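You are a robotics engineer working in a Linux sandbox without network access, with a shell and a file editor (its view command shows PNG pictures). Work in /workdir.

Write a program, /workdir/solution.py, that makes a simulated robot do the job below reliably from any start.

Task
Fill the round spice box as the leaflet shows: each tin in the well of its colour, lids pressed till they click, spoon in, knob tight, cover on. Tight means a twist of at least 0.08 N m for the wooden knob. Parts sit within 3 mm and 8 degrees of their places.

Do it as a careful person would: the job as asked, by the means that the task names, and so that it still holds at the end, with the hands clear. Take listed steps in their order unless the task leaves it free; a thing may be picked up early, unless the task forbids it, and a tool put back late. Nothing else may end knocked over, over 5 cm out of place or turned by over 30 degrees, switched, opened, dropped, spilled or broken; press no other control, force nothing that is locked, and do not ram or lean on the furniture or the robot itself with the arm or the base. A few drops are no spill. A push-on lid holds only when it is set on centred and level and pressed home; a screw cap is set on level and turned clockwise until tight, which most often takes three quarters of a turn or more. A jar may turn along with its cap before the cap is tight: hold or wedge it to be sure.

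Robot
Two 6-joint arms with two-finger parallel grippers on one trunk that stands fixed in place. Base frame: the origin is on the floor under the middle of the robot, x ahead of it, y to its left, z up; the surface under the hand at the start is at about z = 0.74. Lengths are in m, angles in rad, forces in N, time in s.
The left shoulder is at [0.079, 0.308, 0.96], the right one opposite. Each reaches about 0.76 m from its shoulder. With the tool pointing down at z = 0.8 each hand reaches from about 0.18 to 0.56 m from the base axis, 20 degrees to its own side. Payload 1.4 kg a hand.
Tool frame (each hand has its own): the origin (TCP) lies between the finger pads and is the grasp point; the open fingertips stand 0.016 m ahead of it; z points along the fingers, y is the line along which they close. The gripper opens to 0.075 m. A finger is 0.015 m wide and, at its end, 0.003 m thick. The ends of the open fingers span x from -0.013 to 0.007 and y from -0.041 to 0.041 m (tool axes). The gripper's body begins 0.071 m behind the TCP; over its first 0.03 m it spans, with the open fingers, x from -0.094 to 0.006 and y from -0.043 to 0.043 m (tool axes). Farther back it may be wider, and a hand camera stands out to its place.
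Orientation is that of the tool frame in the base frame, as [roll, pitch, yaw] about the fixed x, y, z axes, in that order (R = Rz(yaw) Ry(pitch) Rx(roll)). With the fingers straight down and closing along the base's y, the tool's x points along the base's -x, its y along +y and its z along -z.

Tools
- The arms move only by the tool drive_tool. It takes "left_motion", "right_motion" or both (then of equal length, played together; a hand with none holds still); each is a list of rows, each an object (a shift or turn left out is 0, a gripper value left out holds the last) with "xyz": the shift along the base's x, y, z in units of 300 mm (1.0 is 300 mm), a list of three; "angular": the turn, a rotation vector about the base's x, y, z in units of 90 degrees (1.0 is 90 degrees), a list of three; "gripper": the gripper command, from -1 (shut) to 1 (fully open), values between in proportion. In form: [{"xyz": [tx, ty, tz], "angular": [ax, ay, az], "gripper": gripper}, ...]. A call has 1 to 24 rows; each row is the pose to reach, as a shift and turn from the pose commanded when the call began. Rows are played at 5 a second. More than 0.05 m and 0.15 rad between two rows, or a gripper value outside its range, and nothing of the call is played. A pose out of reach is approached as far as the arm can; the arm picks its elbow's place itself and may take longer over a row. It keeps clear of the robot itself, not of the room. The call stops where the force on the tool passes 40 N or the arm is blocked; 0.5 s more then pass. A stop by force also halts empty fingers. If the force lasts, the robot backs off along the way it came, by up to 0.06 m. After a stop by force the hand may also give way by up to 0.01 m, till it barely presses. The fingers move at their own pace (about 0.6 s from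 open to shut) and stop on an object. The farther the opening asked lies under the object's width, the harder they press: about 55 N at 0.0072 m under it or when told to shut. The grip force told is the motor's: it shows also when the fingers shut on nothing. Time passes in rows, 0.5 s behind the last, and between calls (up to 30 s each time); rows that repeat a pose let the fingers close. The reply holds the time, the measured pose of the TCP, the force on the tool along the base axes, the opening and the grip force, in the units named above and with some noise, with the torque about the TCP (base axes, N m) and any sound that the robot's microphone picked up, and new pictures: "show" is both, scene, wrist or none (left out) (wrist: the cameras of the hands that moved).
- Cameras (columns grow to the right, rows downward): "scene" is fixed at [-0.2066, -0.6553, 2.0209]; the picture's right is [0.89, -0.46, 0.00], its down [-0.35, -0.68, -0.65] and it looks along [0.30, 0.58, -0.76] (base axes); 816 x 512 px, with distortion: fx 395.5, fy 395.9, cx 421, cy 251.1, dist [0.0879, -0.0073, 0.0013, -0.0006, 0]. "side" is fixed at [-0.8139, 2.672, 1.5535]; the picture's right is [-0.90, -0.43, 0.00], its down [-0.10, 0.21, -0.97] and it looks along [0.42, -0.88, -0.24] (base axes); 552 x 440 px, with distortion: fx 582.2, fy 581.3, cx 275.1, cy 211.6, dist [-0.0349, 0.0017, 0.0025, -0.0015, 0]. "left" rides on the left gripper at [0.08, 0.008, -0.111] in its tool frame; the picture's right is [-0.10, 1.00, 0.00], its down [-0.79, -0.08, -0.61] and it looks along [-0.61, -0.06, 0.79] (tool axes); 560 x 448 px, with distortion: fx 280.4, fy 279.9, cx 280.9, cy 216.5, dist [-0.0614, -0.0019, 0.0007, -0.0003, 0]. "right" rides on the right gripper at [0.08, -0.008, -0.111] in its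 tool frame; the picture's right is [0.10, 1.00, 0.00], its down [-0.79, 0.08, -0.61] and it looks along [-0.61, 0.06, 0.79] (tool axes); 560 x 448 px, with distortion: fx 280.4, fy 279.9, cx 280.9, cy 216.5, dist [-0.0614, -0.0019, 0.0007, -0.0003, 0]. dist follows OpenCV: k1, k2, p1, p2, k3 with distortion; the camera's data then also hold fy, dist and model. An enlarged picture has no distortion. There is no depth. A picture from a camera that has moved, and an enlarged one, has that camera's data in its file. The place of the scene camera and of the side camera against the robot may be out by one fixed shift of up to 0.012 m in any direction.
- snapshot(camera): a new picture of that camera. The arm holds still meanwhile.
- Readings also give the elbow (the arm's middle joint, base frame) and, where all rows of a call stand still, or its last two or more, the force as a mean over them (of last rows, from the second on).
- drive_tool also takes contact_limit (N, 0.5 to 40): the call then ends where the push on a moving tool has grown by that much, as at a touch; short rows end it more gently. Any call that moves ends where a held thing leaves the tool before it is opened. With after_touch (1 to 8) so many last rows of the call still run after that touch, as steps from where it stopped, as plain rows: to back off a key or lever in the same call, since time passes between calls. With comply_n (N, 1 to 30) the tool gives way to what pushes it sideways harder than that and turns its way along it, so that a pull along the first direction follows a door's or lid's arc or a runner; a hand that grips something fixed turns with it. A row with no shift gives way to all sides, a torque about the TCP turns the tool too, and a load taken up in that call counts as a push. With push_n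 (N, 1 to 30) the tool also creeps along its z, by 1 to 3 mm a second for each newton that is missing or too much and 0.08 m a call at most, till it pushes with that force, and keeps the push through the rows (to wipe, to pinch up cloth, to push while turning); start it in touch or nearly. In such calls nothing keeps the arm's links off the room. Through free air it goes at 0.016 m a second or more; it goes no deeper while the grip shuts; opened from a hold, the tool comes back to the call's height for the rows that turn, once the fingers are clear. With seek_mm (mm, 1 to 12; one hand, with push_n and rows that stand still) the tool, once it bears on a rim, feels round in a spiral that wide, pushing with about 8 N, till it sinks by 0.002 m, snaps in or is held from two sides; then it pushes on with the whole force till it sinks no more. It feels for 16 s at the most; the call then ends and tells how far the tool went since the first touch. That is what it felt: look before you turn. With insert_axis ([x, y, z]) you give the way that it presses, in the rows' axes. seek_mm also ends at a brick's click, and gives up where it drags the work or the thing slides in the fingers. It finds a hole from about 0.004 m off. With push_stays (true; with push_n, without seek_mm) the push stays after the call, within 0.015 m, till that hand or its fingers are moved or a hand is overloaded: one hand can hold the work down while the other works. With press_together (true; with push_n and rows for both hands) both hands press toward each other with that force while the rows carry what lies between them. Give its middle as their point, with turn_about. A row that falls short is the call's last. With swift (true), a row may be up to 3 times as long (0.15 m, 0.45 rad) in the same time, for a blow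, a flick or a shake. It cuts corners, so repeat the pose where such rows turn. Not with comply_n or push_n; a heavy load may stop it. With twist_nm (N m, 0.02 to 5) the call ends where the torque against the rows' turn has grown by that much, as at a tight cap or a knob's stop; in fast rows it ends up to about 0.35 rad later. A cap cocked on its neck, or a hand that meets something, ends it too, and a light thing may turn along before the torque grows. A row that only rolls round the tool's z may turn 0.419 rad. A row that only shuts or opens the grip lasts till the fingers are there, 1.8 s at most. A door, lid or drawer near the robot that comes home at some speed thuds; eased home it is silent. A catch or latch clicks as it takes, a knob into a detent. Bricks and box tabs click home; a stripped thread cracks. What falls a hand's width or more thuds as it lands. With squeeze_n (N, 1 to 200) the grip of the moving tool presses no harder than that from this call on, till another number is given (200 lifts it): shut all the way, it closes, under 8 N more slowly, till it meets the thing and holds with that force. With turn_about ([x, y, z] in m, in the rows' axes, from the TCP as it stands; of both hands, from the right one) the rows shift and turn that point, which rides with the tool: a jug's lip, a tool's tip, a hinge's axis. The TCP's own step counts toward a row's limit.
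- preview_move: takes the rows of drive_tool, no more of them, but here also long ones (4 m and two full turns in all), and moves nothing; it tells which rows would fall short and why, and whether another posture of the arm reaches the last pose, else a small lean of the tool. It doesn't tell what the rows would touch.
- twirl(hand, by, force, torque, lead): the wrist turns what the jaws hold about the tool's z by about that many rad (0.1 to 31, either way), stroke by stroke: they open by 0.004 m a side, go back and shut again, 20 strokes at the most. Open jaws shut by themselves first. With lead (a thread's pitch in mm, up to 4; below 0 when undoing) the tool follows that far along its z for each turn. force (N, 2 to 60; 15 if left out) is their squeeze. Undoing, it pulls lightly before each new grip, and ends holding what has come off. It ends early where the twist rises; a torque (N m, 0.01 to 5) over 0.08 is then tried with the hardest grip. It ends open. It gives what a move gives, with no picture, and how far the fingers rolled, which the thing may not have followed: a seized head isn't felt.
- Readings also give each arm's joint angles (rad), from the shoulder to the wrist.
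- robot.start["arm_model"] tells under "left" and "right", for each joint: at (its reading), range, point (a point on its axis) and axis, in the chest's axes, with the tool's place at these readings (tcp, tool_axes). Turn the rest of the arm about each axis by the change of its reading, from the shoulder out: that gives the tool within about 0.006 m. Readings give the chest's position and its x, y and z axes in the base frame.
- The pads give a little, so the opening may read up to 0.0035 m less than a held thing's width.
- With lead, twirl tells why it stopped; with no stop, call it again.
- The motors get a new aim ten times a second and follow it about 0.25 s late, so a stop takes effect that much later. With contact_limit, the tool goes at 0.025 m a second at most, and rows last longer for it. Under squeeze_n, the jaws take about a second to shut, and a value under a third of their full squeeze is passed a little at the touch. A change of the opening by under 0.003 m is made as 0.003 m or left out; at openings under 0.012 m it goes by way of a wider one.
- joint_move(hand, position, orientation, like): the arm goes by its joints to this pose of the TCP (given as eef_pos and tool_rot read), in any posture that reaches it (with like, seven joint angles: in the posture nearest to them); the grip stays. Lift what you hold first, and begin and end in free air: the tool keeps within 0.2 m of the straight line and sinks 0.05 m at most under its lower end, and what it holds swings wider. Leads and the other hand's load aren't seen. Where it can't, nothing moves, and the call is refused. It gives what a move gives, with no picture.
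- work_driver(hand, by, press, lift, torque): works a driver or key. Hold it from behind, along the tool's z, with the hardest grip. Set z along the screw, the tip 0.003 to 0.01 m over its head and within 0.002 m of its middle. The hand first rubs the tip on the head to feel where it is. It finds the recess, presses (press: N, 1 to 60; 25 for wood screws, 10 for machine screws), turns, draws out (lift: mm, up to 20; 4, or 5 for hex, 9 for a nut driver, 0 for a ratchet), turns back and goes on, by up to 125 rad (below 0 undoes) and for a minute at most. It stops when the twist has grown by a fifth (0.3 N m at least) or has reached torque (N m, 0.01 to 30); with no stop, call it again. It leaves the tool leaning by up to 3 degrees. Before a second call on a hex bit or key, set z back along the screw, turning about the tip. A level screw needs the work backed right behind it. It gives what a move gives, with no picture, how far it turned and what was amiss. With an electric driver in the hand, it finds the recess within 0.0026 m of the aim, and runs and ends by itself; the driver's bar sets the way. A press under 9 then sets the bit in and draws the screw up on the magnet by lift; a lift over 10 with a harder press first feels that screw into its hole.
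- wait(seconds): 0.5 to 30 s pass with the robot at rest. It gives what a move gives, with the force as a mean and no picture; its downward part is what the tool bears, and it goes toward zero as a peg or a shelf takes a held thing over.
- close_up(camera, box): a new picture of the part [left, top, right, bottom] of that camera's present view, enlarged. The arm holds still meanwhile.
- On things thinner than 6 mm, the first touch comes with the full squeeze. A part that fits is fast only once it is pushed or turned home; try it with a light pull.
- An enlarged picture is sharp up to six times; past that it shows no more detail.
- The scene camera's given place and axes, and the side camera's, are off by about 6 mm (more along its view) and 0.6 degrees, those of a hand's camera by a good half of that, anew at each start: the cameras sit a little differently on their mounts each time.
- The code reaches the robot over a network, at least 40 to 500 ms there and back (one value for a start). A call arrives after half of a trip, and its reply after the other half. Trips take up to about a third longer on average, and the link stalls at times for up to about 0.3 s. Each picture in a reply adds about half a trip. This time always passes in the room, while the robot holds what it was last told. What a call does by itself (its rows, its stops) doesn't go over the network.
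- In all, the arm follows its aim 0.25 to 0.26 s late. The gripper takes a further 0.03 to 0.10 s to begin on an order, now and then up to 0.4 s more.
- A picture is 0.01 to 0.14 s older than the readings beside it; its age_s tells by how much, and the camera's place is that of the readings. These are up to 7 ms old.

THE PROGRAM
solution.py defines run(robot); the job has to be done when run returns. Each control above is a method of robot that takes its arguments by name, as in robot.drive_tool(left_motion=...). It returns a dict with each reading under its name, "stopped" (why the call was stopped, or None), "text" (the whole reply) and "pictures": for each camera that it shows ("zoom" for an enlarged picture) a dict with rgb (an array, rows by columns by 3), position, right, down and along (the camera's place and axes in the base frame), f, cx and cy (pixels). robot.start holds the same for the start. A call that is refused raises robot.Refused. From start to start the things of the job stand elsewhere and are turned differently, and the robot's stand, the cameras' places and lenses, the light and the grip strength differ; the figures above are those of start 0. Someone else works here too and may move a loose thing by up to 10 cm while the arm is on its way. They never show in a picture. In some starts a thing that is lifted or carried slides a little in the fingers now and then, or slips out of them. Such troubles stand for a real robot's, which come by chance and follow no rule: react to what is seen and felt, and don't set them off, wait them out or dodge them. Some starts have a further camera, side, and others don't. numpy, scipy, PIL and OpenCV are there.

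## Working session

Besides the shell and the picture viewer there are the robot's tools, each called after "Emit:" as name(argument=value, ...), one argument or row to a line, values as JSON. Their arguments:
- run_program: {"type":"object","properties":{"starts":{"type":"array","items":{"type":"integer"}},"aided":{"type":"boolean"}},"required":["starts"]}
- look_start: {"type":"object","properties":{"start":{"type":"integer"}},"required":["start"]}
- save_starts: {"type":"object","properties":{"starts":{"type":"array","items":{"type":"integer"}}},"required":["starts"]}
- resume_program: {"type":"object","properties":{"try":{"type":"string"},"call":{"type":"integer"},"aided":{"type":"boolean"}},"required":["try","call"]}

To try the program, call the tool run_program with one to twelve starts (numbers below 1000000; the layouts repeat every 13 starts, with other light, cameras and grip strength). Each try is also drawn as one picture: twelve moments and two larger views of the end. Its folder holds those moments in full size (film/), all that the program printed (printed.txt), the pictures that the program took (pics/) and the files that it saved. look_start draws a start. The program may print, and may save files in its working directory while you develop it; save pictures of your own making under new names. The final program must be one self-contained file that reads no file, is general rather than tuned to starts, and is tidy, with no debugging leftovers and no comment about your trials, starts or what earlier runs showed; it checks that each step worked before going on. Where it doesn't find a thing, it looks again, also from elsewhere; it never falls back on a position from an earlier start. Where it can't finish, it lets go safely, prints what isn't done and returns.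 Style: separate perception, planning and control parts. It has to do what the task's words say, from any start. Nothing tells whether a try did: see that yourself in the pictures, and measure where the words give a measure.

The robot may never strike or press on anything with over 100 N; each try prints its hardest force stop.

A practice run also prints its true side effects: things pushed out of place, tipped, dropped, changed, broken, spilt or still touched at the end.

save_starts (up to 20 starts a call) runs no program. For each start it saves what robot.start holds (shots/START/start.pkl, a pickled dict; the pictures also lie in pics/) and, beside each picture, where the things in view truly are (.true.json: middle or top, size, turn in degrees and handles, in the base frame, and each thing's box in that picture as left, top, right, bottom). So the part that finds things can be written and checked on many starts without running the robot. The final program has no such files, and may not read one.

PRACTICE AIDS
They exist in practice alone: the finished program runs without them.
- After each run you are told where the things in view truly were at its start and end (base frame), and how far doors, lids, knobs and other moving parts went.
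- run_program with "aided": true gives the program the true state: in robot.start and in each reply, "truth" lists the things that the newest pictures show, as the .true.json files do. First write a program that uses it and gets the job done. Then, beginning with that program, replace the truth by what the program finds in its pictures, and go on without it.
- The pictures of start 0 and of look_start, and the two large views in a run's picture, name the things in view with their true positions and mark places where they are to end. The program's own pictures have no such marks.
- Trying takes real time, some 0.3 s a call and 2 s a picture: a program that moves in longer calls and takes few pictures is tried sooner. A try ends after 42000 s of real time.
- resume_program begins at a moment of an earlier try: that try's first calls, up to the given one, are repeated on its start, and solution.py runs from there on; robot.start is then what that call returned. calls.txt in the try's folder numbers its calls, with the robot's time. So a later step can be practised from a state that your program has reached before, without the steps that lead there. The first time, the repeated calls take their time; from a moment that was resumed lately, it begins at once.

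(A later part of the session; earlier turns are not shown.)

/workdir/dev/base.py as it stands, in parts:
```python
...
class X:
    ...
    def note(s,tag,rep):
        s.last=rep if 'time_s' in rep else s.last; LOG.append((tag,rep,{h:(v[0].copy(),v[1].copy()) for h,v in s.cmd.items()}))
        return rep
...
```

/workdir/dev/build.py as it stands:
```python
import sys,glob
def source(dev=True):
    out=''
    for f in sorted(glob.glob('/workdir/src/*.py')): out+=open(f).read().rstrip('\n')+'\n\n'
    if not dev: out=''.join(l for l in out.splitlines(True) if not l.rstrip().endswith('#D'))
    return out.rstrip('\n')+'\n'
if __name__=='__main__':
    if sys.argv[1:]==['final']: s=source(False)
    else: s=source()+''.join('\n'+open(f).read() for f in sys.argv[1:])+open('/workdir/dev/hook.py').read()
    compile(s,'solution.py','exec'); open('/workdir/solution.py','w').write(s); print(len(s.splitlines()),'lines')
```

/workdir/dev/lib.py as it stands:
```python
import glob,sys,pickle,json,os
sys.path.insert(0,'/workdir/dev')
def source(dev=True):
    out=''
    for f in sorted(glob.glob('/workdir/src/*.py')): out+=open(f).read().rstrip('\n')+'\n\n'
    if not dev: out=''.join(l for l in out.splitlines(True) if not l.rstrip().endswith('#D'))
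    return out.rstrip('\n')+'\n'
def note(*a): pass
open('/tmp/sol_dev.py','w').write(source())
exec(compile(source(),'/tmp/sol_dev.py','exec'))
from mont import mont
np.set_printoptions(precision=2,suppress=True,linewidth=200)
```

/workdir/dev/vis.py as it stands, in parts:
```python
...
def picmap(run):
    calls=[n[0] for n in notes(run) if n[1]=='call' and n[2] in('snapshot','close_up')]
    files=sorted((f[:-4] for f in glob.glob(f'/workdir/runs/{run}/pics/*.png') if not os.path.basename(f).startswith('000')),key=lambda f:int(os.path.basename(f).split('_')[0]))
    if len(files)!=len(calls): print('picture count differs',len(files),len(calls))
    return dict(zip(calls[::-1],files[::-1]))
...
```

View /workdir/v/b.png

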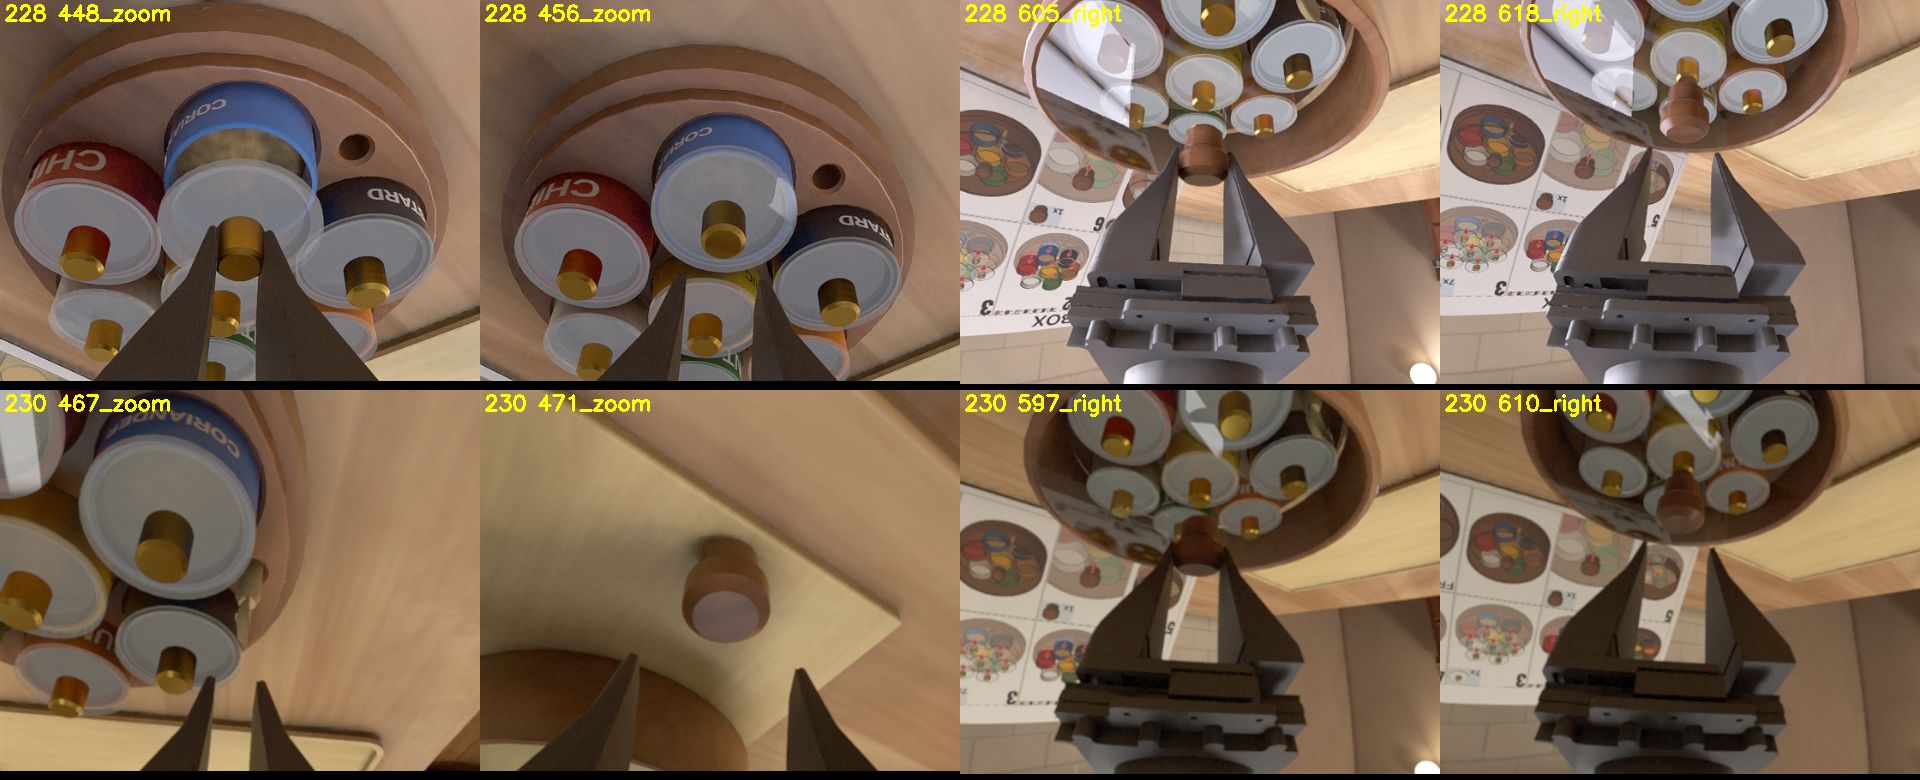

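```bash
cd /workdir && cat > dev/strip.py <<'E'
import glob,cv2,numpy as np,os,sys
def tile(p,W):
    im=cv2.imread(p); k=W/im.shape[1]; im=cv2.resize(im,None,fx=k,fy=k,interpolation=cv2.INTER_AREA)
    im=(255*(im/255.)**.7).astype(np.uint8); H=int(W*.8)
    o=np.zeros((H,W,3),np.uint8); im=im[:H,:W]; o[:im.shape[0],:im.shape[1]]=im
    cv2.putText(o,p.split('/')[1][-3:]+' '+os.path.basename(p)[:3],(2,13),0,.45,(0,255,255),1); return o
out,cols,W=sys.argv[1],int(sys.argv[2]),int(sys.argv[3]); tiles=[]
for a in sys.argv[4:]:
    run,lo,hi,*st=a.split(':')
    ps=[p for p in sorted(glob.glob(f'runs/{run}/pics/*.png')) if int(lo)<=int(os.path.basename(p).split('_')[0])<=int(hi)]
    tiles+=[tile(p,W) for p in ps[::int(st[0]) if st else 1]]
while len(tiles)%cols: tiles.append(tiles[0]*0)
cv2.imwrite(out,np.vstack([np.hstack(tiles[i:i+cols]) for i in range(0,len(tiles),cols)])); print(len(tiles))
E
python dev/strip.py v/a.png 5 320 048_start228:457:500; python dev/strip.py v/b.png 12 150 048_start232:60:400
```

```text
10
156
```

View /workdir/v/a.png

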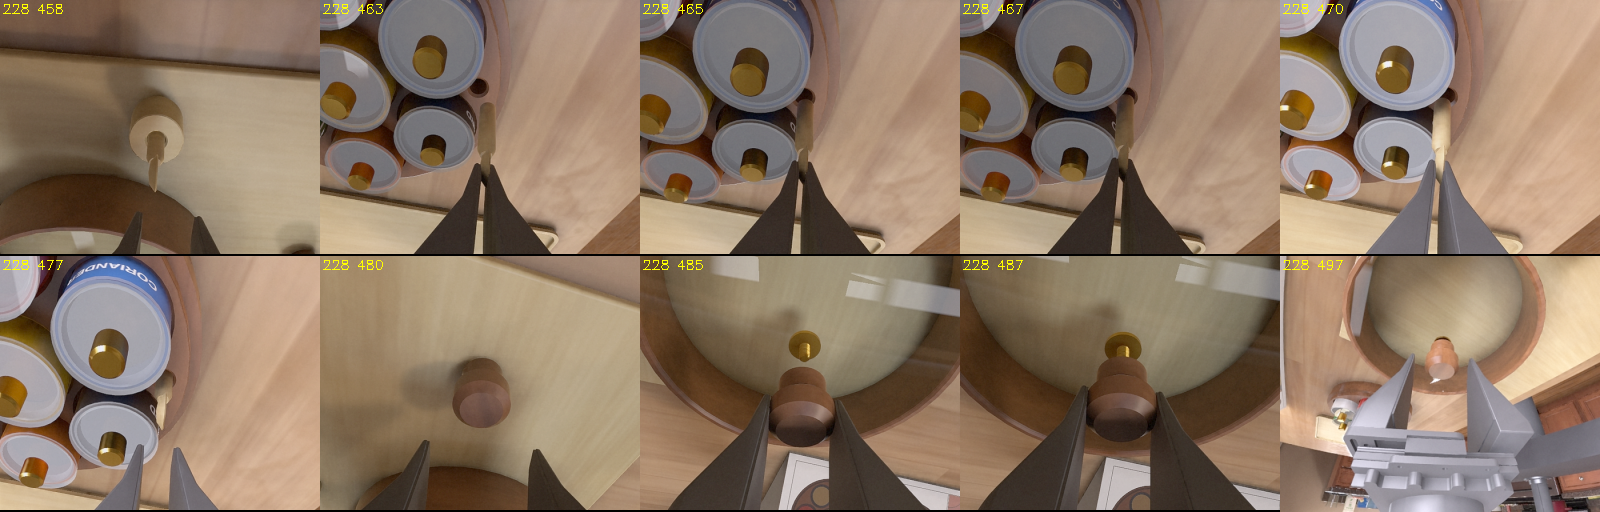

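View /workdir/v/b.png

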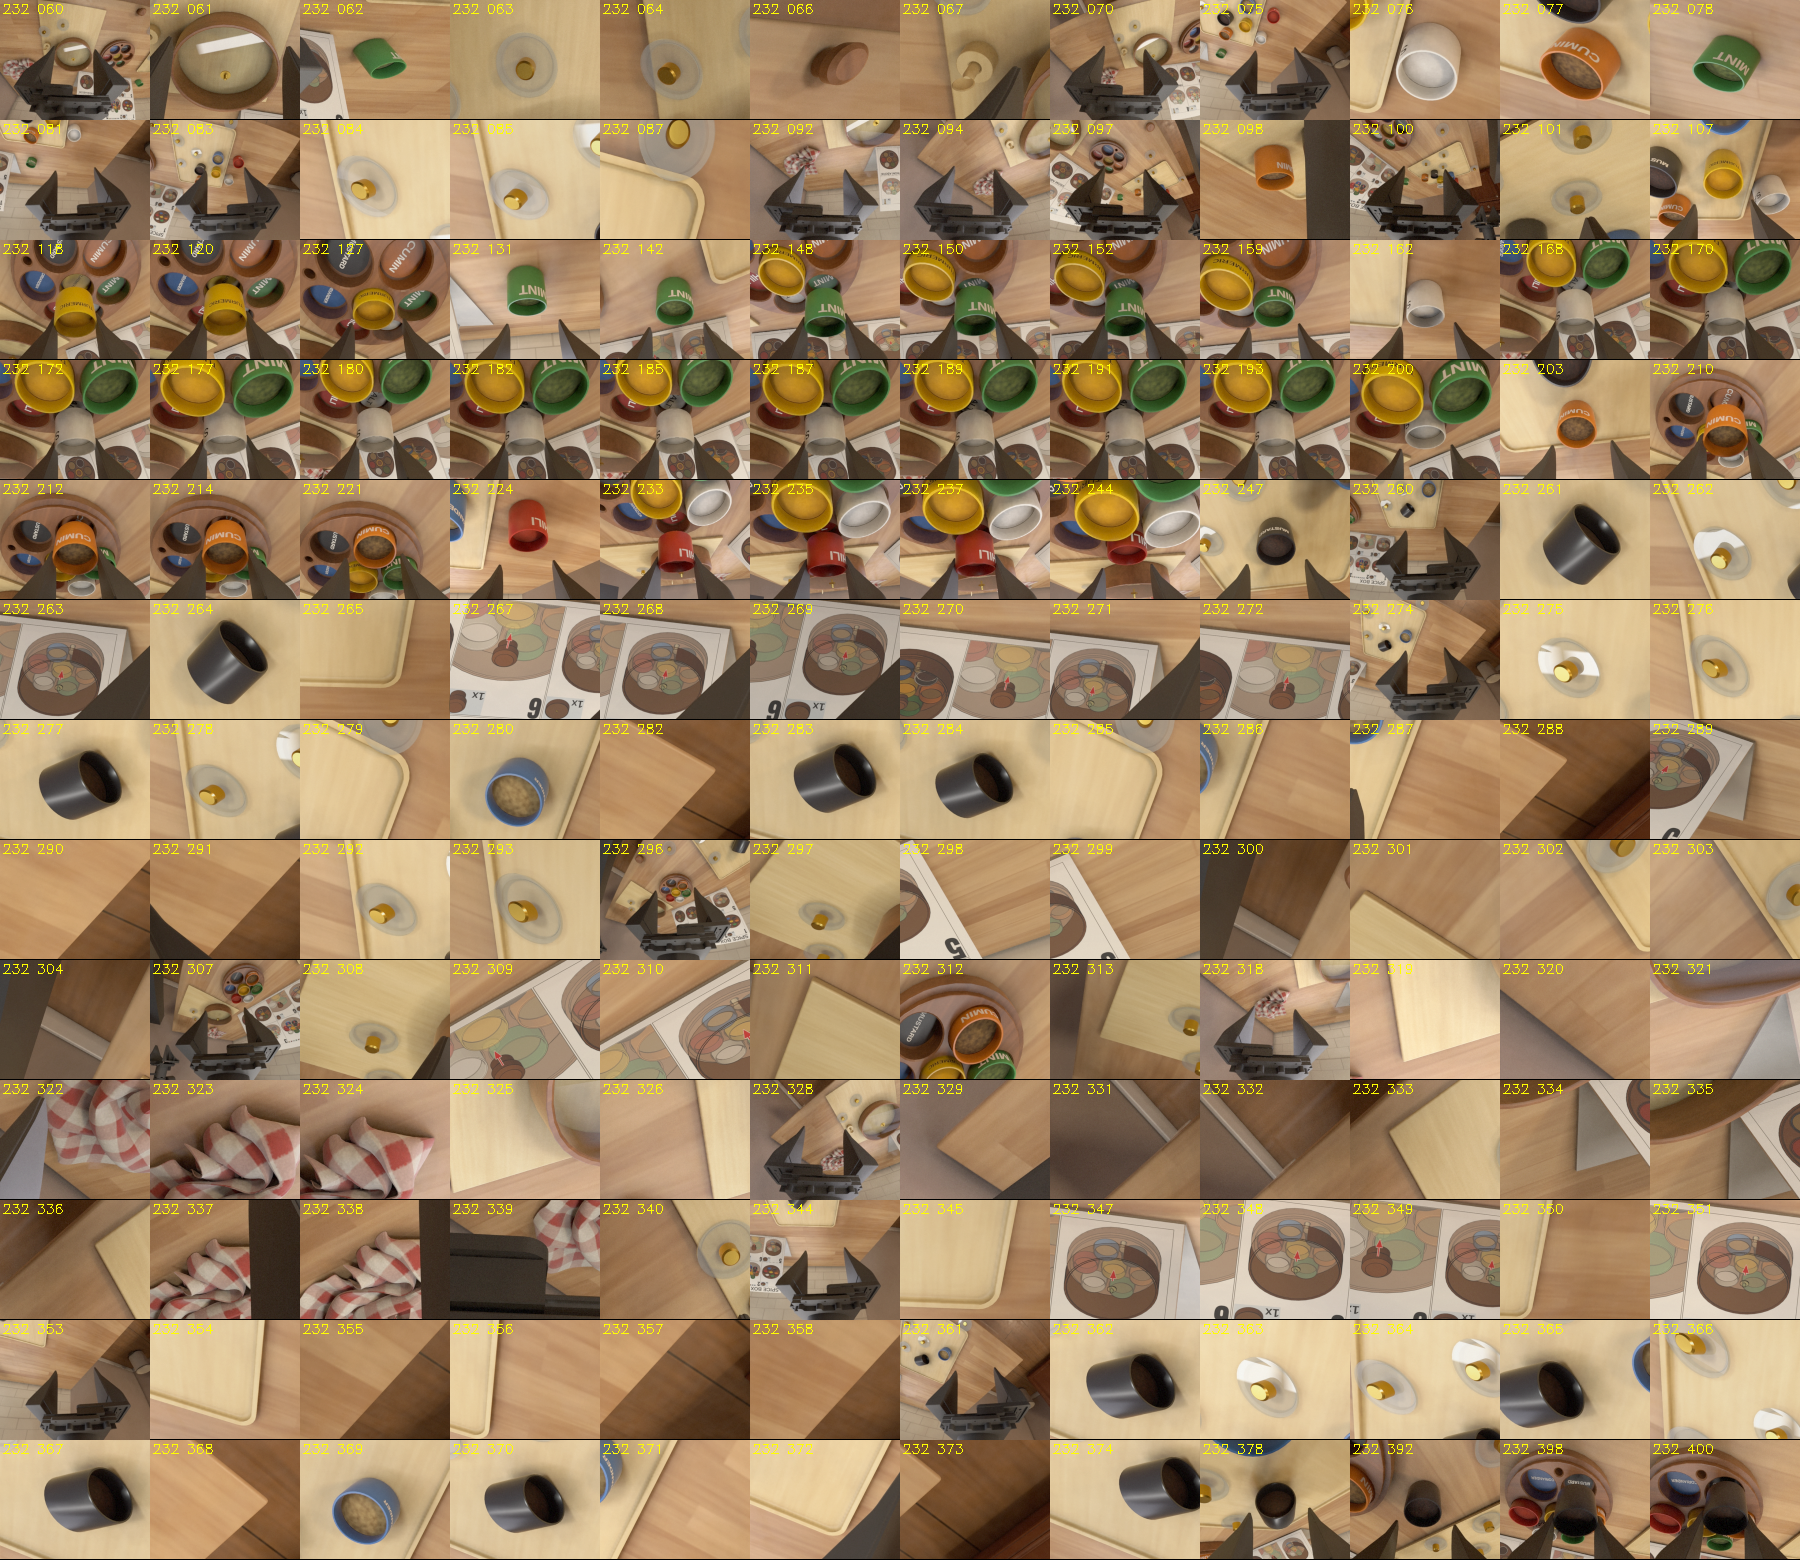

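```bash
cd /workdir && cp solution.py dev/final_b.py && cat src/22_find.py
```

```text
SEARCHED = np.array([[0.12, -0.8], [0.92, 0.8]])   # corners of the part of the counter in reach
SURE = 0.62                                         # the match from which a fit is believed
SPICES = {"turmeric": (150, 100, 22), "chili": (130, 42, 28), "salt": (150, 128, 108),
          "mint": (48, 68, 33), "cumin": (145, 66, 20), "mustard": (48, 39, 30),
          "coriander": (48, 64, 88)}


def grid(low, high, pitch, z=0.0):
    x, y = np.meshgrid(*(np.arange(a + pitch / 2, b, pitch) for a, b in zip(low, high)))
    return np.c_[x.ravel(), y.ravel(), np.full(x.size, z)]


def disc(radius, pitch, z):
    points = grid((-radius, -radius), (radius, radius), pitch, z)
    return points[np.hypot(*points[:, :2].T) < radius]


PLACES = np.array([place for place in grid(*SEARCHED, 0.03, COUNTER) if place[0] > 0.18
                   and min(apart(place, base) for base in ARM_BASE.values()) < 0.75])


def clarity(view):
    """How surely the view shows a part at each of the places."""
    part = np.array([0.027 * level(k * np.pi / 3) + k % 2 * 0.04 * UP for k in range(6)])
    shown = view.shows((PLACES[:, None] + part).reshape(-1, 3)).reshape(len(PLACES), -1).all(1)
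    return shown * np.interp(np.linalg.norm(PLACES - view.pose.p, axis=1), (0.4, 0.7), (0.75, 0))


def rests(shape, fallen):
    """The poses in which a part may rest at the origin of the counter: upright, or else fallen over.
    A fallen tin may also lean against something, or stand on it."""
    place = (COUNTER + 3 * MM) * UP
    if not fallen:
        return [shape.resting(place)]
    poses = [pose for lean in shape.leans[1:] for pose in shape.restings(place, lean)]
    if shape is TIN:
        poses += [*TIN.restings(place, 45 * DEG), TIN.resting(place + 36 * MM * UP)]
    return poses


def scan(view, shape, poses, blur=1, area=SEARCHED):
    """Where the view may show that shape in one of the poses, shifted over an area of the counter.
    Gives (score, pose), best first."""
    tile = 0.08
    places, scores, kinds = [], [], []
    for centre, rest in product(grid(*area, tile), poses):
        pose = rest.moved(centre)
        scale = view.scale(pose.p)
        if not 400 < scale < 2500 or not view.inside(pose.p, -0.7 * tile * scale):
            continue
        eye = pose.local(view.pose.p)
        points, along = shape.edges(eye, max(3 / scale, shape.radius / 6))
        keep = ~behind_tubes(points, eye, shape.solids, 0.35 * MM)
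        points, along = pose.place(points[keep]), along[keep] @ pose.R.T
        shifts = grid((-tile / 2,) * 2, (tile / 2,) * 2, min(4 * MM * blur, 1.7 * blur / scale))
        places.append(centre + shifts)
        scores.append(support(view, points + shifts[:, None], edge_normals(view, points, along), blur,
                              all_round=True))
        kinds += [rest] * len(shifts)
    found = []
    if places:
        places, scores = np.vstack(places), np.concatenate(scores)
        while len(found) < 14 and scores.max() > 0:
            best = scores.argmax()
            found.append((scores[best], kinds[best].moved(places[best])))
            scores[apart(places.T, places[best]) < max(shape.radius, 0.02)] = 0
    return found


def right_way_round(view, pose, others):
    """The pose of a tin, turned end for end if need be: its base is smoothly shaded and its mouth is not.
    None if the view doesn't tell, as when light falls into the mouth and only wall or only spice shows."""
    eye, flipped = pose.local(view.pose.p) - TIN.height / 2 * UP, pose @ Pose(TIN.height * UP, DOWN)
    facing, averted = (pose, flipped) if eye[2] > 0 else (flipped, pose)
    steepness = abs(eye[2]) / np.linalg.norm(eye)
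    end = disc((22 if steepness > 0.86 else 20) * MM, MM, TIN.height)
    shown = view.shows(facing.place(end), others)
    flattest, steepest = (0.35, 1.0) if np.sin(pose.lean) > 0.8 else (0.5, 0.97)
    if not flattest < steepness < steepest or shown.mean() < 0.7:
        return None
    x, y = end[shown, :2].T / TIN.radius
    light = np.log(view.colours(facing.place(end[shown])).sum(1))
    shading = np.c_[x * x, x * y, y * y, x, y, np.ones(len(x))]
    uneven = np.abs(light - shading @ np.linalg.lstsq(shading, light, rcond=None)[0]).mean()
    note("uneven", uneven)  #D
    return facing if uneven > 0.056 else averted


def fit_loose(view, shape, pose, others, shift=6 * MM, askew=False):
    """Fits a part that rests near the pose.  A lid may lie askew, and a tin that may, either way round."""
    askew = askew or shape is LID or np.sin(pose.lean) > 0.1
    pose = fit_shape(view, shape, pose, leeway(shift, (7 if askew else 1) * DEG), others).pose
    if shape is TIN and askew:
        pose = right_way_round(view, pose, others) or pose
    return fit_shape(view, shape, pose, leeway(1.5 * MM, 1.5 * DEG), others)


def fit_nearest(view, thing, searches, others):
    """Fits a part by ever wider searches, each a guess and its leeway, until a fit is good.  A later
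    one has to be clearly better, for it is easily drawn to the bolder edges of something else."""
    best = Fit(thing.pose)
    for guess, spread in searches:
        if best.match < 0.7:
            fit = fit_shape(view, thing.shape, guess, spread, others)
            fit = fit_shape(view, thing.shape, fit.pose, spread / 3, others)
            best = fit if fit.match > 1.15 * best.match else best
    return best


def fit_held(views, thing, others):
    """Fits a part between the fingers, where it may have slid or swung, in the last of the views."""
    if thing.shape is SPOON:
        return fit_held_spoon(views, views[-1].tool.inverse() @ thing.pose, others)
    spread = leeway(np.array([2, 1, 2]) * MM, np.array([1, 4, 1]) * DEG, views[-1].tool.R)
    return fit_nearest(views[-1], thing, [(thing.pose, k * spread) for k in (0.3, 1, 2.5)], others)


def fit_held_spoon(views, in_hand, others):
    """The spoon is slim and faint, so only its swing about the pinch is fitted, to all views at once.
    A swing counts by how much it beats those round it, since a soft shadow suits many alike."""
    swings, scores, seen = grid((-4, -26), (4, 26), 0.2) * DEG, 0.0, 0.0
    turns = Rotation.from_rotvec(swings).as_matrix()
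    for view in views:
        points, along = outline(view, SPOON_END, view.tool @ in_hand, pitch=3)
        shown = view.shows(points, others)
        if shown.sum() > max(12, len(points) / 2):
            points, along = points[shown], along[shown]
            placings = view.tool.place(PINCH + (view.tool.local(points) - PINCH) @ turns.swapaxes(1, 2))
            score = support(view, placings, edge_normals(view, points, along), 1, all_round=True)
            score -= gaussian_filter1d(score.reshape(-1, 40), 12, axis=0, mode="nearest").ravel()
            scores, seen = scores + shown.mean() * score, seen + shown.mean()
    if not seen:
        return Fit(views[-1].tool @ in_hand)
    best = np.argmax(scores + 0.25 / (1 + np.sum((swings / (10 * DEG)) ** 2, 1)))
    return Fit(views[-1].tool @ Pose(PINCH, turns[best]) @ Pose(-PINCH) @ in_hand,
               min(1.0, scores[best] / seen / 0.45))


def fit_seated(view, thing, depth, others):
    """Fits a part in its seat of that depth, or stuck on its way in.  The spoon is too loose to stick."""
    if thing.shape is SPOON:
        return fit_shape(view, SPOON, thing.pose, leeway(0.4 * MM, np.array([0.7, 0.7, 3]) * DEG), others)
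    searches = [(thing.pose.raised(share * depth), leeway(size * MM, 1.5 * size * DEG))
                for share, size in ((0, 0.7), (0, 2), (0.5, 4), (1, 4))]
    return fit_nearest(view, thing, searches, others)


def sits(fit, seat):
    return (fit.match > 0.53 and np.linalg.norm(fit.pose.p - seat.p) < 2.8 * MM
            and fit.pose.axis @ seat.axis > np.cos(5 * DEG))


def believable(view, shape, fit, others):
    """Whether a fit shows most of a part, with edges all round, in a pose in which it can rest."""
    if fit.count <= max(40, 0.6 * len(outline(View(view.picture, view.pose), shape, fit.pose)[0])):
        return False
    if shape is TIN and fit.pose.lean > TOPPLED and right_way_round(view, fit.pose, others) is None:
        return False
    points, along = outline(view, shape, fit.pose, others)
    evenly = np.unique(view.pixels(points) // 6, axis=0, return_index=True)[1]
    points, normals = points[evenly], edge_normals(view, points, along)[evenly]
    offset, clear = nearest_edges(view, points, normals, 1.5)
    note("believe", shape, fit, np.mean(clear * (np.abs(offset) < 1)), support(view, points[None], normals, 1, all_round=True)[0])  #D
    side_on = shape in (TIN, KNOB) and np.sin(fit.pose.lean) > 0.17     # and so much like any corner
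    return (np.abs(shape.leans - fit.pose.lean).min() < {TIN: 45, LID: 35}.get(shape, 15) * DEG
            and np.mean(clear * (np.abs(offset) < 1)) > (0.72 if side_on else 0.53)
            and support(view, points[None], normals, 1, all_round=True) > 0.5)


def identify(view, guess, others, askew):
    """The part that the view shows where one is guessed: that one, or another of about its size."""
    guesses, ray = [guess], guess.middle - view.pose.p
    for shape, lean in (TIN, 0), (HOLDER, 0), (KNOB, 0), (KNOB, np.pi), (LID, 0):
        middle = view.pose.p + ray * (COUNTER + 3 * MM + shape.height / 2 - view.pose.p[2]) / ray[2]
        if guess.shape is not COVER and (shape is not guess.shape or abs(guess.pose.lean - lean) > DEG):
            guesses.append(Thing(shape, shape.resting(middle - shape.height / 2 * UP, lean)))
    best_match, best = SURE, None
    for thing in guesses:
        fit = fit_loose(view, thing.shape, thing.pose, others, askew=askew and thing.shape is TIN)
        if fit.match > best_match and believable(view, thing.shape, fit, others):
            best_match, best = fit.match, Thing(thing.shape, fit.pose)
    if best is not None and best.shape is TIN:
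        best.colour = tin_colour(view, best.pose, others)
    return best if best is None or best.shape is not TIN or best.colour is not None else None


def tin_colour(view, pose, others):
    """The colour of a tin's wall near the rim, above its label."""
    wall = np.array([radius * MM * level(angle) + z * MM * UP for radius in (23, 25.2)
                     for z in (35, 37, 39) for angle in np.linspace(0, 2 * np.pi, 40)])
    wall = pose.place(wall[~behind_tubes(wall, pose.local(view.pose.p), TIN.solids, 0.0)])
    wall = wall[view.shows(wall, others)]
    return np.median(view.colours(wall), 0) if len(wall) > 30 else None


def well_colours(views):
    """The colour of each well's floor, from views given with the box's pose in them."""
    floor = disc(21 * MM, 3 * MM, 0.8 * MM)
    samples = [[np.full(3, 128.0)] for _ in WELL_SEATS]
    for view, pose in views:
        for found, seat in zip(samples, WELL_SEATS):
            points = (pose @ seat).place(floor)
            found.extend(view.colours(points)[view.shows(points, [Thing(BOX, pose)])])
    return [np.median(found, 0) for found in samples]


def colour_gaps(colours, others):
    """Squared differences between colours, mostly by hue."""
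    def traits(rgb):
        total = np.sum(rgb, 1, keepdims=True)
        return np.c_[np.diff(rgb, axis=1) / total, 0.08 * np.log(total)]

    return ((traits(np.array(colours))[:, None] - traits(np.array(others))) ** 2).sum(2)


def name_colours(colours):
    """A different spice for each colour."""
    return [list(SPICES)[k] for k in
            linear_sum_assignment(colour_gaps(colours, list(SPICES.values())))[1]]


def roughness(views, places):
    """How strong the edges are that the views show round each place; infinite if none shows it."""
    rings = np.array([radius * level(angle) for radius in (0.012, 0.024, 0.036)
                      for angle in np.linspace(0, 2 * np.pi, 12, endpoint=False)])
    spread = np.array([np.ptp(view.probe(view.warmth, places[:, None] + rings), axis=1)
                       for view in views])
    return np.ma.median(np.ma.masked_invalid(spread), 0).filled(np.inf)


def spot_box(view):
    """The fit of the box, up to sixths of a turn."""
    guesses = [found for yaw in (0, 15, 30, 45)
               for found in scan(view, BOX, [Pose(COUNTER * UP, turn(yaw * DEG * UP))], 3)[:2]]
    guesses.sort(key=lambda found: -found[0])
    return max((fit_shape(view, BOX, pose, leeway(10 * MM, 3.5 * DEG)) for _, pose in guesses[:4]),
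               key=lambda fit: fit.match * fit.count, default=Fit(Pose()))


def sixths(pose):
    """The poses of the box that differ only in where the spoon's hole is."""
    return [pose @ Pose(R=turn(k * 60 * DEG * UP)) for k in range(6)]


def true_sixth(views):
    """Which of the sixths has the spoon's dark hole, from views given with the box's pose in them."""
    light = []
    for view, pose in views:
        holes = np.array([turned.place(np.r_[SPOON_HOLE, 29] * MM) for turned in sixths(pose)])
        light.append(np.where(view.shows(holes), view.colours(holes).sum(1), np.inf))
    return np.median(light, 0).argmin()


def spot_moved(view, base, parts, others):
    """The best fit of a box or cover within a hand's width of where it was.  The cover may have fallen
    onto something."""
    area = base.pose.p[:2] + [[-0.12], [0.12]]
    if base.shape is COVER:
        fits = [fit_loose(view, COVER, pose, others, 10 * MM, askew=True)
                for lean, rise in product((0, 8, 16), (3, 30, 60)) for _, pose in
                scan(view, COVER, COVER.restings((COUNTER + rise * MM) * UP, lean * DEG), 3, area)[:1]]
    else:
        fits = [fit_assembly(view, base, parts, pose.moved(0, yaw * DEG * UP), leeway(6 * MM, 3 * DEG), others)
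                for _, pose in scan(view, BOX, [Pose(base.pose.p * UP, base.pose.R)], 3, area)[:2]
                for yaw in range(-27, 28, 9)]
    return max((fit for fit in fits if fit.count > 150 and (base.shape is COVER or lies_flat(fit.pose))),
               key=lambda fit: fit.match, default=Fit(base.pose))


def lies_flat(pose):
    return pose.lean < 5 * DEG and abs(pose.p[2] - COUNTER - 4 * MM) < 16 * MM


def spot_leaflet(views, box):
    """The pose of the leaflet behind the box: an outline with white paper inside it."""
    sides = list(zip(SHEET, np.roll(SHEET, -1, 0)))
    border = np.vstack([np.linspace(a, b, 18)[1:-1] for a, b in sides])
    outward = np.repeat([(a + b) / 2 - SHEET.mean(0) for a, b in sides], 16, 0)
    outward /= np.linalg.norm(outward, axis=1, keepdims=True)
    best = Pose(box.p + (0.22, 0, 0))
    for span, pitch in (0.15, 12 * MM), (12 * MM, 3 * MM):
        places, found = grid(best.p[:2] - span, best.p[:2] + span, pitch, COUNTER), []
        for yaw in best.yaw + 3 * np.arange(-span, span, pitch):
            outer, inner = (places[:, None] + (border + way * (3 * MM + pitch / 2) * outward) @ turn(yaw * UP).T
                            for way in (1, -1))
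            steps = [view.probe(view.warmth, outer) - view.probe(view.warmth, inner) for view in views]
            score = np.nansum(np.clip(steps, -0.15, 0.15), (0, 2))
            found.append((score.max(), Pose(places[score.argmax()], turn(yaw * UP))))
        best = max(found, key=lambda item: item[0])[1]
    return best


def solve_offsets(sightings, box):
    """The offsets of each arm's joints and the turn of its camera that make all sightings agree.

    A sighting is (hand, joint readings, pose of the box in the tool frame).  Also gives the box."""
    spread = np.r_[np.tile([0.5, 0.4, 0.4, 2.2, 2.2, 2.2, 0.4, 0.4, 0.4], 2) * DEG, 0.05, 0.05, 1.0]

    def unpack(u):
        x = u * spread
        errors = {hand: (part[:6], Pose(PINCH - turn(part[6:]) @ PINCH, turn(part[6:])))
                  for hand, part in zip(ARM_BASE, (x[:9], x[9:18]))}
        return errors, Pose((*(box.p[:2] + x[18:20]), COUNTER), turn((box.yaw + x[20]) * UP))

    def misfit(u):
        errors, pose = unpack(u)
        parts = [u]
        for hand, joints, seen in sightings:
            found = forward(hand, joints + errors[hand][0]) @ errors[hand][1] @ seen
            parts += [(found.p - pose.p) / MM, turn_of(found.R @ pose.R.T) / (0.3 * DEG)]
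        return np.concatenate(parts)

    return unpack(least_squares(misfit, np.zeros(21), loss="soft_l1", f_scale=2.5).x)
```

```bash
cd /workdir && cat src/45_crew.py; cat dev/vis.py
```

```text
class Crew:
    """Both arms, of which one works at a time, and what they have seen."""

    def __init__(self, robot):
        self.arms = {hand: Arm(robot, hand) for hand in ARM_BASE}
        self.scene = Scene()
        self.parked = set()
        self.visits = Counter()     # to each lookout

    def travel(self, arm, goal, speed=0.25):
        """Takes an arm to a pose by a clear way, once the other is out of the way."""
        for other in self.arms.values():
            if other is not arm:
                self.park(other)
        self.parked.discard(arm)
        self.go(arm, goal, speed)

    def go(self, arm, goal, speed):
        load = None if arm.load is None else arm.in_hand.place(arm.load.shape.skin)
        arm.follow(route(arm.hand, arm.pose, goal, self.scene.obstacles(arm.load), arm.width, load),
                   speed)

    def back_off(self, arm):
        """Lifts a hand clear of what it is at, drawing it in if the arm is too short to go straight up."""
        inward = level(heading(ARM_BASE[arm.hand] - arm.pose.p))
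        ways = [arm.pose.moved(35 * MM * UP + drawn * inward) for drawn in (0, 0.01, 0.02)]
        if arm.pose.p[2] < COUNTER + 0.15:
            arm.move(next((pose for pose in ways if joint_room(arm.hand, pose) > -5 * DEG), ways[-1]))

    def holder(self, thing):
        return next((arm for arm in self.arms.values() if arm.load is thing), None)

    def park(self, arm):
        if arm not in self.parked:
            self.go(arm, stance(arm.hand, 45 * DEG, 0.22), 0.25)
            self.parked.add(arm)
            arm.aim = None      # a stop of the other arm would change it

    def tour(self, arms, doubts, count):
        """Yields an arm and its view from one lookout after another, each chosen to settle most doubts."""
        def worth(arm, pose):
            way = np.linalg.norm(pose.p - arm.pose.p) + 0.5 * (arm in self.parked)
            return doubts @ arm.lookouts[pose] / (1 + way + self.visits[pose])

        for _ in range(count if arms else 0):
            obstacles = self.scene.obstacles()
            arm, pose = max(((arm, pose) for arm in arms for pose in arm.lookouts),
                            key=lambda item: worth(*item) * (obstacles.room(item[1], OPEN) > 25 * MM))
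            self.visits[pose] += 1
            arm.open(OPEN)
            self.travel(arm, pose)
            doubts *= 1 - arm.lookouts[pose]
            yield arm, arm.look()

    def calibrate(self):
        """Finds the box, and from it the true joint angles of both arms.  Returns the wells' spices."""
        scene, sightings, views = self.scene, [], []

        def learn(arm, view, fit):
            if fit.match < 0.5 or fit.count < 150:
                return False
            yaw = scene.box.pose.yaw if sightings else 0.0
            pose = max(sixths(fit.pose), key=lambda pose: np.cos(pose.yaw - yaw))
            pose = fit_shape(view, BOX, pose, leeway(2 * MM, DEG)).pose
            sightings.append((arm.hand, arm.motors, arm.finger_mount @ view.pose.inverse() @ pose))
            views.append((arm.view_of(view.picture), pose))
            errors, pose = solve_offsets(sightings, pose)
            for hand, (offsets, camera_turn) in errors.items():
                self.arms[hand].offsets = offsets
                self.arms[hand].mount = camera_turn @ self.arms[hand].finger_mount
            scene.things, scene.leaflet = [Thing(BOX, pose)], Pose(pose.p + (0.14, 0, 0))
            note("calibrate", view, fit, sightings[-1], errors, pose)  #D
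            return True

        scene.floor = COUNTER + 0.08
        for arm in self.arms.values():
            if not any(learn(arm, view, spot_box(view))
                       for _, view in self.tour([arm], nearness((0.4, 0.0)) + 0.02, 10)):
                raise Trouble("the box is not to be seen")
            poses = list(viewpoints(arm.hand, scene.box.pose.p, (0.27, 0.33, 0.4), scene.obstacles(),
                                    asides=(0, -0.3, 0.3)))
            seen = 0
            for pose in spread_out(arm.hand, poses, 6):
                self.travel(arm, pose)
                view = arm.look_at(scene.box.pose.place(BOX.skin), 15 * MM)
                seen += learn(arm, view, fit_shape(view, BOX, scene.box.pose, leeway(9 * MM, 1.5 * DEG)))
            if seen < 4:
                raise Trouble("the views of the box do not agree")
        sixth = true_sixth(views)
        scene.floor, scene.box.pose = COUNTER, sixths(scene.box.pose)[sixth]
        return name_colours(well_colours([(view, sixths(pose)[sixth]) for view, pose in views]))

    def discover(self, arm, view, shapes=tuple(PARTS), area=SEARCHED):
        """Looks closer at whatever in the view seems to be a part that isn't known yet."""
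        scene, tried = self.scene, {False: [], True: []}
        for shape, fallen in product(shapes, tried):
            if fallen and not scene.may_lie(shape):
                continue
            for score, pose in scan(view, shape, rests(shape, fallen), 2 if shape is COVER else 1, area):
                guess = Thing(shape, pose)
                if (score < (0.33 if shape is COVER else 0.38 if scene.may_lie(shape) else 0.42)
                        or not scene.admits(guess) or scene.explains(guess)
                        or any(apart(guess.middle, point) < 0.012 for point in tried[fallen])
                        or not view.shows(guess.middle + [shape.height / 2 * UP], scene.without())[0]):
                    continue
                tried[fallen].append(guess.middle)
                close = arm.look_at(pose.place(shape.skin), 15 * MM)
                found = identify(close, guess, scene.without(), scene.may_lie(TIN))
                note("discover", close, shape, score, pose, found)  #D
                if found is not None and not scene.explains(found):
                    scene.enter(found)
                if fallen and not scene.may_lie(shape):
                    break

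    def search(self, done):
        """Looks the counter over until done() holds.  Tells whether it does."""
        scene, free = self.scene, [arm for arm in self.arms.values() if arm.load is None]
        for arm, view in () if done() else self.tour(free, scene.doubts, 24):
            note("look", view, arm.hand)  #D
            if len(scene.views) < 14:
                scene.views.append(arm.view_of(view.picture))
            self.discover(arm, view)
            if done():
                break
        return done()

    def survey(self):
        scene = self.scene
        self.search(lambda: len(scene.views) >= 10)
        scene.leaflet = spot_leaflet(scene.views, scene.box.pose)
        scene.things[1:] = filter(scene.admits, scene.things[1:])
        self.search(lambda: all(len(scene.of(shape)) >= count for shape, count in PARTS.items()))
        note("scene", scene.things, scene.leaflet)  #D

    def views_of(self, arm, thing):
        """Yields close views of a thing: from where the arm is, then from elsewhere."""
        points = thing.pose.place(thing.shape.skin)
        yield arm.look_at(points, 40 * MM)
        poses = list(viewpoints(arm.hand, thing.middle, (0.25, 0.29), self.scene.obstacles()))
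        for pose in spread_out(arm.hand, poses, 3):
            self.travel(arm, pose)
            yield arm.look_at(points, 40 * MM)

    def inspect(self, arm, thing):
        """Measures a thing from close by, first by what it stands in, and sees what is round it."""
        scene, place, base = self.scene, thing.pose.p, thing.seat or thing
        view = arm.look_at(base.pose.place(base.shape.skin), 45 * MM)
        fit = fit_loose(view, base.shape, base.pose, scene.without(base),
                        askew=base.shape is TIN and base.tries > 1)
        note("inspect", view, base, fit)  #D
        if fit.match < (0.48 if base.shape is COVER else SURE):     # glare may hide much of the cover
            scene.lose(base)
            self.discover(arm, arm.look(), area=place[:2] + [[-0.16], [0.16]])
            raise Trouble(f"the {base} is not where it was")
        scene.move(base, fit.pose)
        if thing is not base:
            fit = fit_shape(view, thing.shape, Pose(thing.pose.p, turn(thing.pose.yaw * UP)),
                            leeway(0.8 * MM, np.array([0.4, 0.4, 8]) * DEG), scene.without(thing))
            note("inspect", view, thing, fit)  #D
            thing.pose = fit.pose
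        for other in scene.without(thing):
            if other.shape in (TIN, LID) and other.seat is None and apart(other.pose.p, place) < 0.07:
                beside = fit_loose(view, other.shape, other.pose, scene.without(other))
                if beside.match > SURE and beside.count > 60:
                    other.pose = beside.pose
        self.discover(arm, view, (TIN, KNOB, LID), place[:2] + [[-0.08], [0.08]])

    def measure(self, view, base, shift):
        """Measures the box or the cover, with what is fitted to it.  The farther it seems to have moved,
        the better the fit has to be."""
        scene, skin, fit = self.scene, base.shape.skin, Fit(base.pose)
        for spread in leeway(shift, shift / 0.25), leeway(0.7 * MM, 0.3 * DEG):
            fit = fit_assembly(view, base, scene.fitted(base), fit.pose, spread, scene.apart_from(base))
        note("base", view, base, fit, scene.apart_from(base), scene.fitted(base))  #D
        moved = np.linalg.norm(fit.pose.place(skin) - base.pose.place(skin), axis=1).max()
        if fit.match < 0.34 + 15 * moved or not lies_flat(fit.pose):
            scene.lose(base)
            raise Trouble(f"the {base} is not where it was")
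        scene.move(base, fit.pose)

    def relocate(self, base):
        """Finds the box or the cover again, from well above where it was."""
        scene, place = self.scene, np.r_[base.pose.p[:2], COUNTER]
        for arm in sorted(self.arms.values(), key=lambda arm: arm in self.parked):
            poses = list(viewpoints(arm.hand, place, (0.36, 0.42), scene.obstacles(arm.load),
                                    asides=(0,) if arm.load is None else (-0.3, 0.3)))
            for pose in spread_out(arm.hand, poses, 3):
                self.back_off(arm)
                self.travel(arm, pose)
                if arm.load is not None:
                    scene.move(arm.load, arm.pose @ arm.in_hand)
                view = arm.look()
                fit = spot_moved(view, base, scene.fitted(base), scene.without())
                note("base", view, base, fit, scene.without(), scene.fitted(base))  #D
                if fit.match > 0.5:
                    return scene.move(base, fit.pose)
        raise Trouble(f"the {base} is not to be seen")
from lib import *
def tool_pose(r,h): return Pose(r[h+'_eef_pos'],Rotation.from_euler('xyz',r[h+'_tool_rot']).as_matrix())
def cam_pose(p): return Pose(p['position'],Rotation.from_matrix(np.array([p['right'],p['down'],p['along']]).T).as_matrix())
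def bgr(v,g=0.7,k=1): 
    im=(255*(v.rgb[:,:,::-1]/255.)**g).astype('uint8')
    return im if k==1 else cv2.resize(im,None,fx=k,fy=k,interpolation=cv2.INTER_CUBIC)
def dots(im,v,pts,al,k=1,flip=False):
    if len(pts)==0: return im
    n=edge_normals(v,pts,al); o,c=nearest_edges(v,pts,n,1.5)
    for u,oo,cc in zip(v.pixels(pts),o,c):
        cv2.circle(im,tuple(int(round(16*((a+.5)*k-.5))) for a in u),14,(0,255,0) if abs(oo)<1 and cc>0.4 else (255,0,255),-1,cv2.LINE_AA,4)
    return im
def label(im,t,y=14): 
    cv2.putText(im,t,(4,y),0,0.45,(0,0,0),3,cv2.LINE_AA); cv2.putText(im,t,(4,y),0,0.45,(255,255,255),1,cv2.LINE_AA); return im
def notes(run): return pickle.load(open(f'/workdir/runs/{run}/notes.pkl','rb'))
def P(d): return Pose(d['p'],d['R'])
def view(run,d):
    n,c=d['view']; f=picfile(run,n,c); p=json.load(open(f+'.json')); p['rgb']=cv2.imread(f+'.png')[:,:,::-1].copy()
    v=View(p,Pose(*d['pose']),d['tool'] and Pose(*d['tool']),d['width']); v.call=d['view']; return v
def truth(k): return json.load(open(f'/workdir/shots/{k%13}/pics/000_left.true.json'))['things']

@cache
def picmap(run):
    calls=[n[0] for n in notes(run) if n[1]=='call' and n[2] in('snapshot','close_up')]
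    files=sorted((f[:-4] for f in glob.glob(f'/workdir/runs/{run}/pics/*.png') if not os.path.basename(f).startswith('000')),key=lambda f:int(os.path.basename(f).split('_')[0]))
    if len(files)!=len(calls): print('picture count differs',len(files),len(calls))
    return dict(zip(calls[::-1],files[::-1]))
def picfile(run,n,c): return f'/workdir/runs/{run}/pics/000_{c}' if n==0 else picmap(run)[n]
SH={s.name:s for s in (BOX,TIN,LID,KNOB,COVER,HOLDER,SPOON)}; SH['leaflet']=Shape('leaflet',[(0,0,0,1,0,1)],[])
def TH(d): return Thing(SH[d['shape']],P(d),d['name'],d['colour'])
def calls(run): return {n[0]:n for n in notes(run) if n[1]=='call'}
def raw(r,h):
    q=np.array(r[h+'_joint angles'])[[0,1,3,4,5,6]]; s=-1 if h=='left' else 1
    return np.array([s*q[0],q[1],q[2],q[3],s*(q[4]-np.pi/2),s*q[5]])
def aims_of(run):
    C=calls(run); cur={}; out={}
    for k in sorted(C):
        n=C[k]
        if n[2]=='joint_move': cur[n[3]['hand']]=Pose(n[3]['position'],Rotation.from_euler('xyz',n[3]['orientation']).as_matrix())
        if n[2]=='drive_tool':
            key=[x for x in n[3] if x.endswith('motion')][0]; h=key[:-7]; o=cur.get(h)
            if o is None: continue
            ps=[o.moved(np.array(r.get('xyz',[0,0,0]))*0.3,np.array(r.get('angular',[0,0,0]))*np.pi/2) for r in n[3][key]]
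            out[k]=(h,inverse(h,o),np.array([inverse(h,p) for p in ps])); cur[h]=ps[-1]
    return out
def restore(run,call):
    import lib
    class U(pickle.Unpickler):
        def persistent_load(s,i): return None if i[0]=='robot' else Exception if i[0]=='refused' else getattr(lib,i[1])
    return U(open(f'/workdir/runs/{run}/ck_{call}.pkl','rb')).load()
```

```bash
cd /workdir && python dev/build.py && grep -c "note(" solution.py
```

```text
2352 lines
28
```

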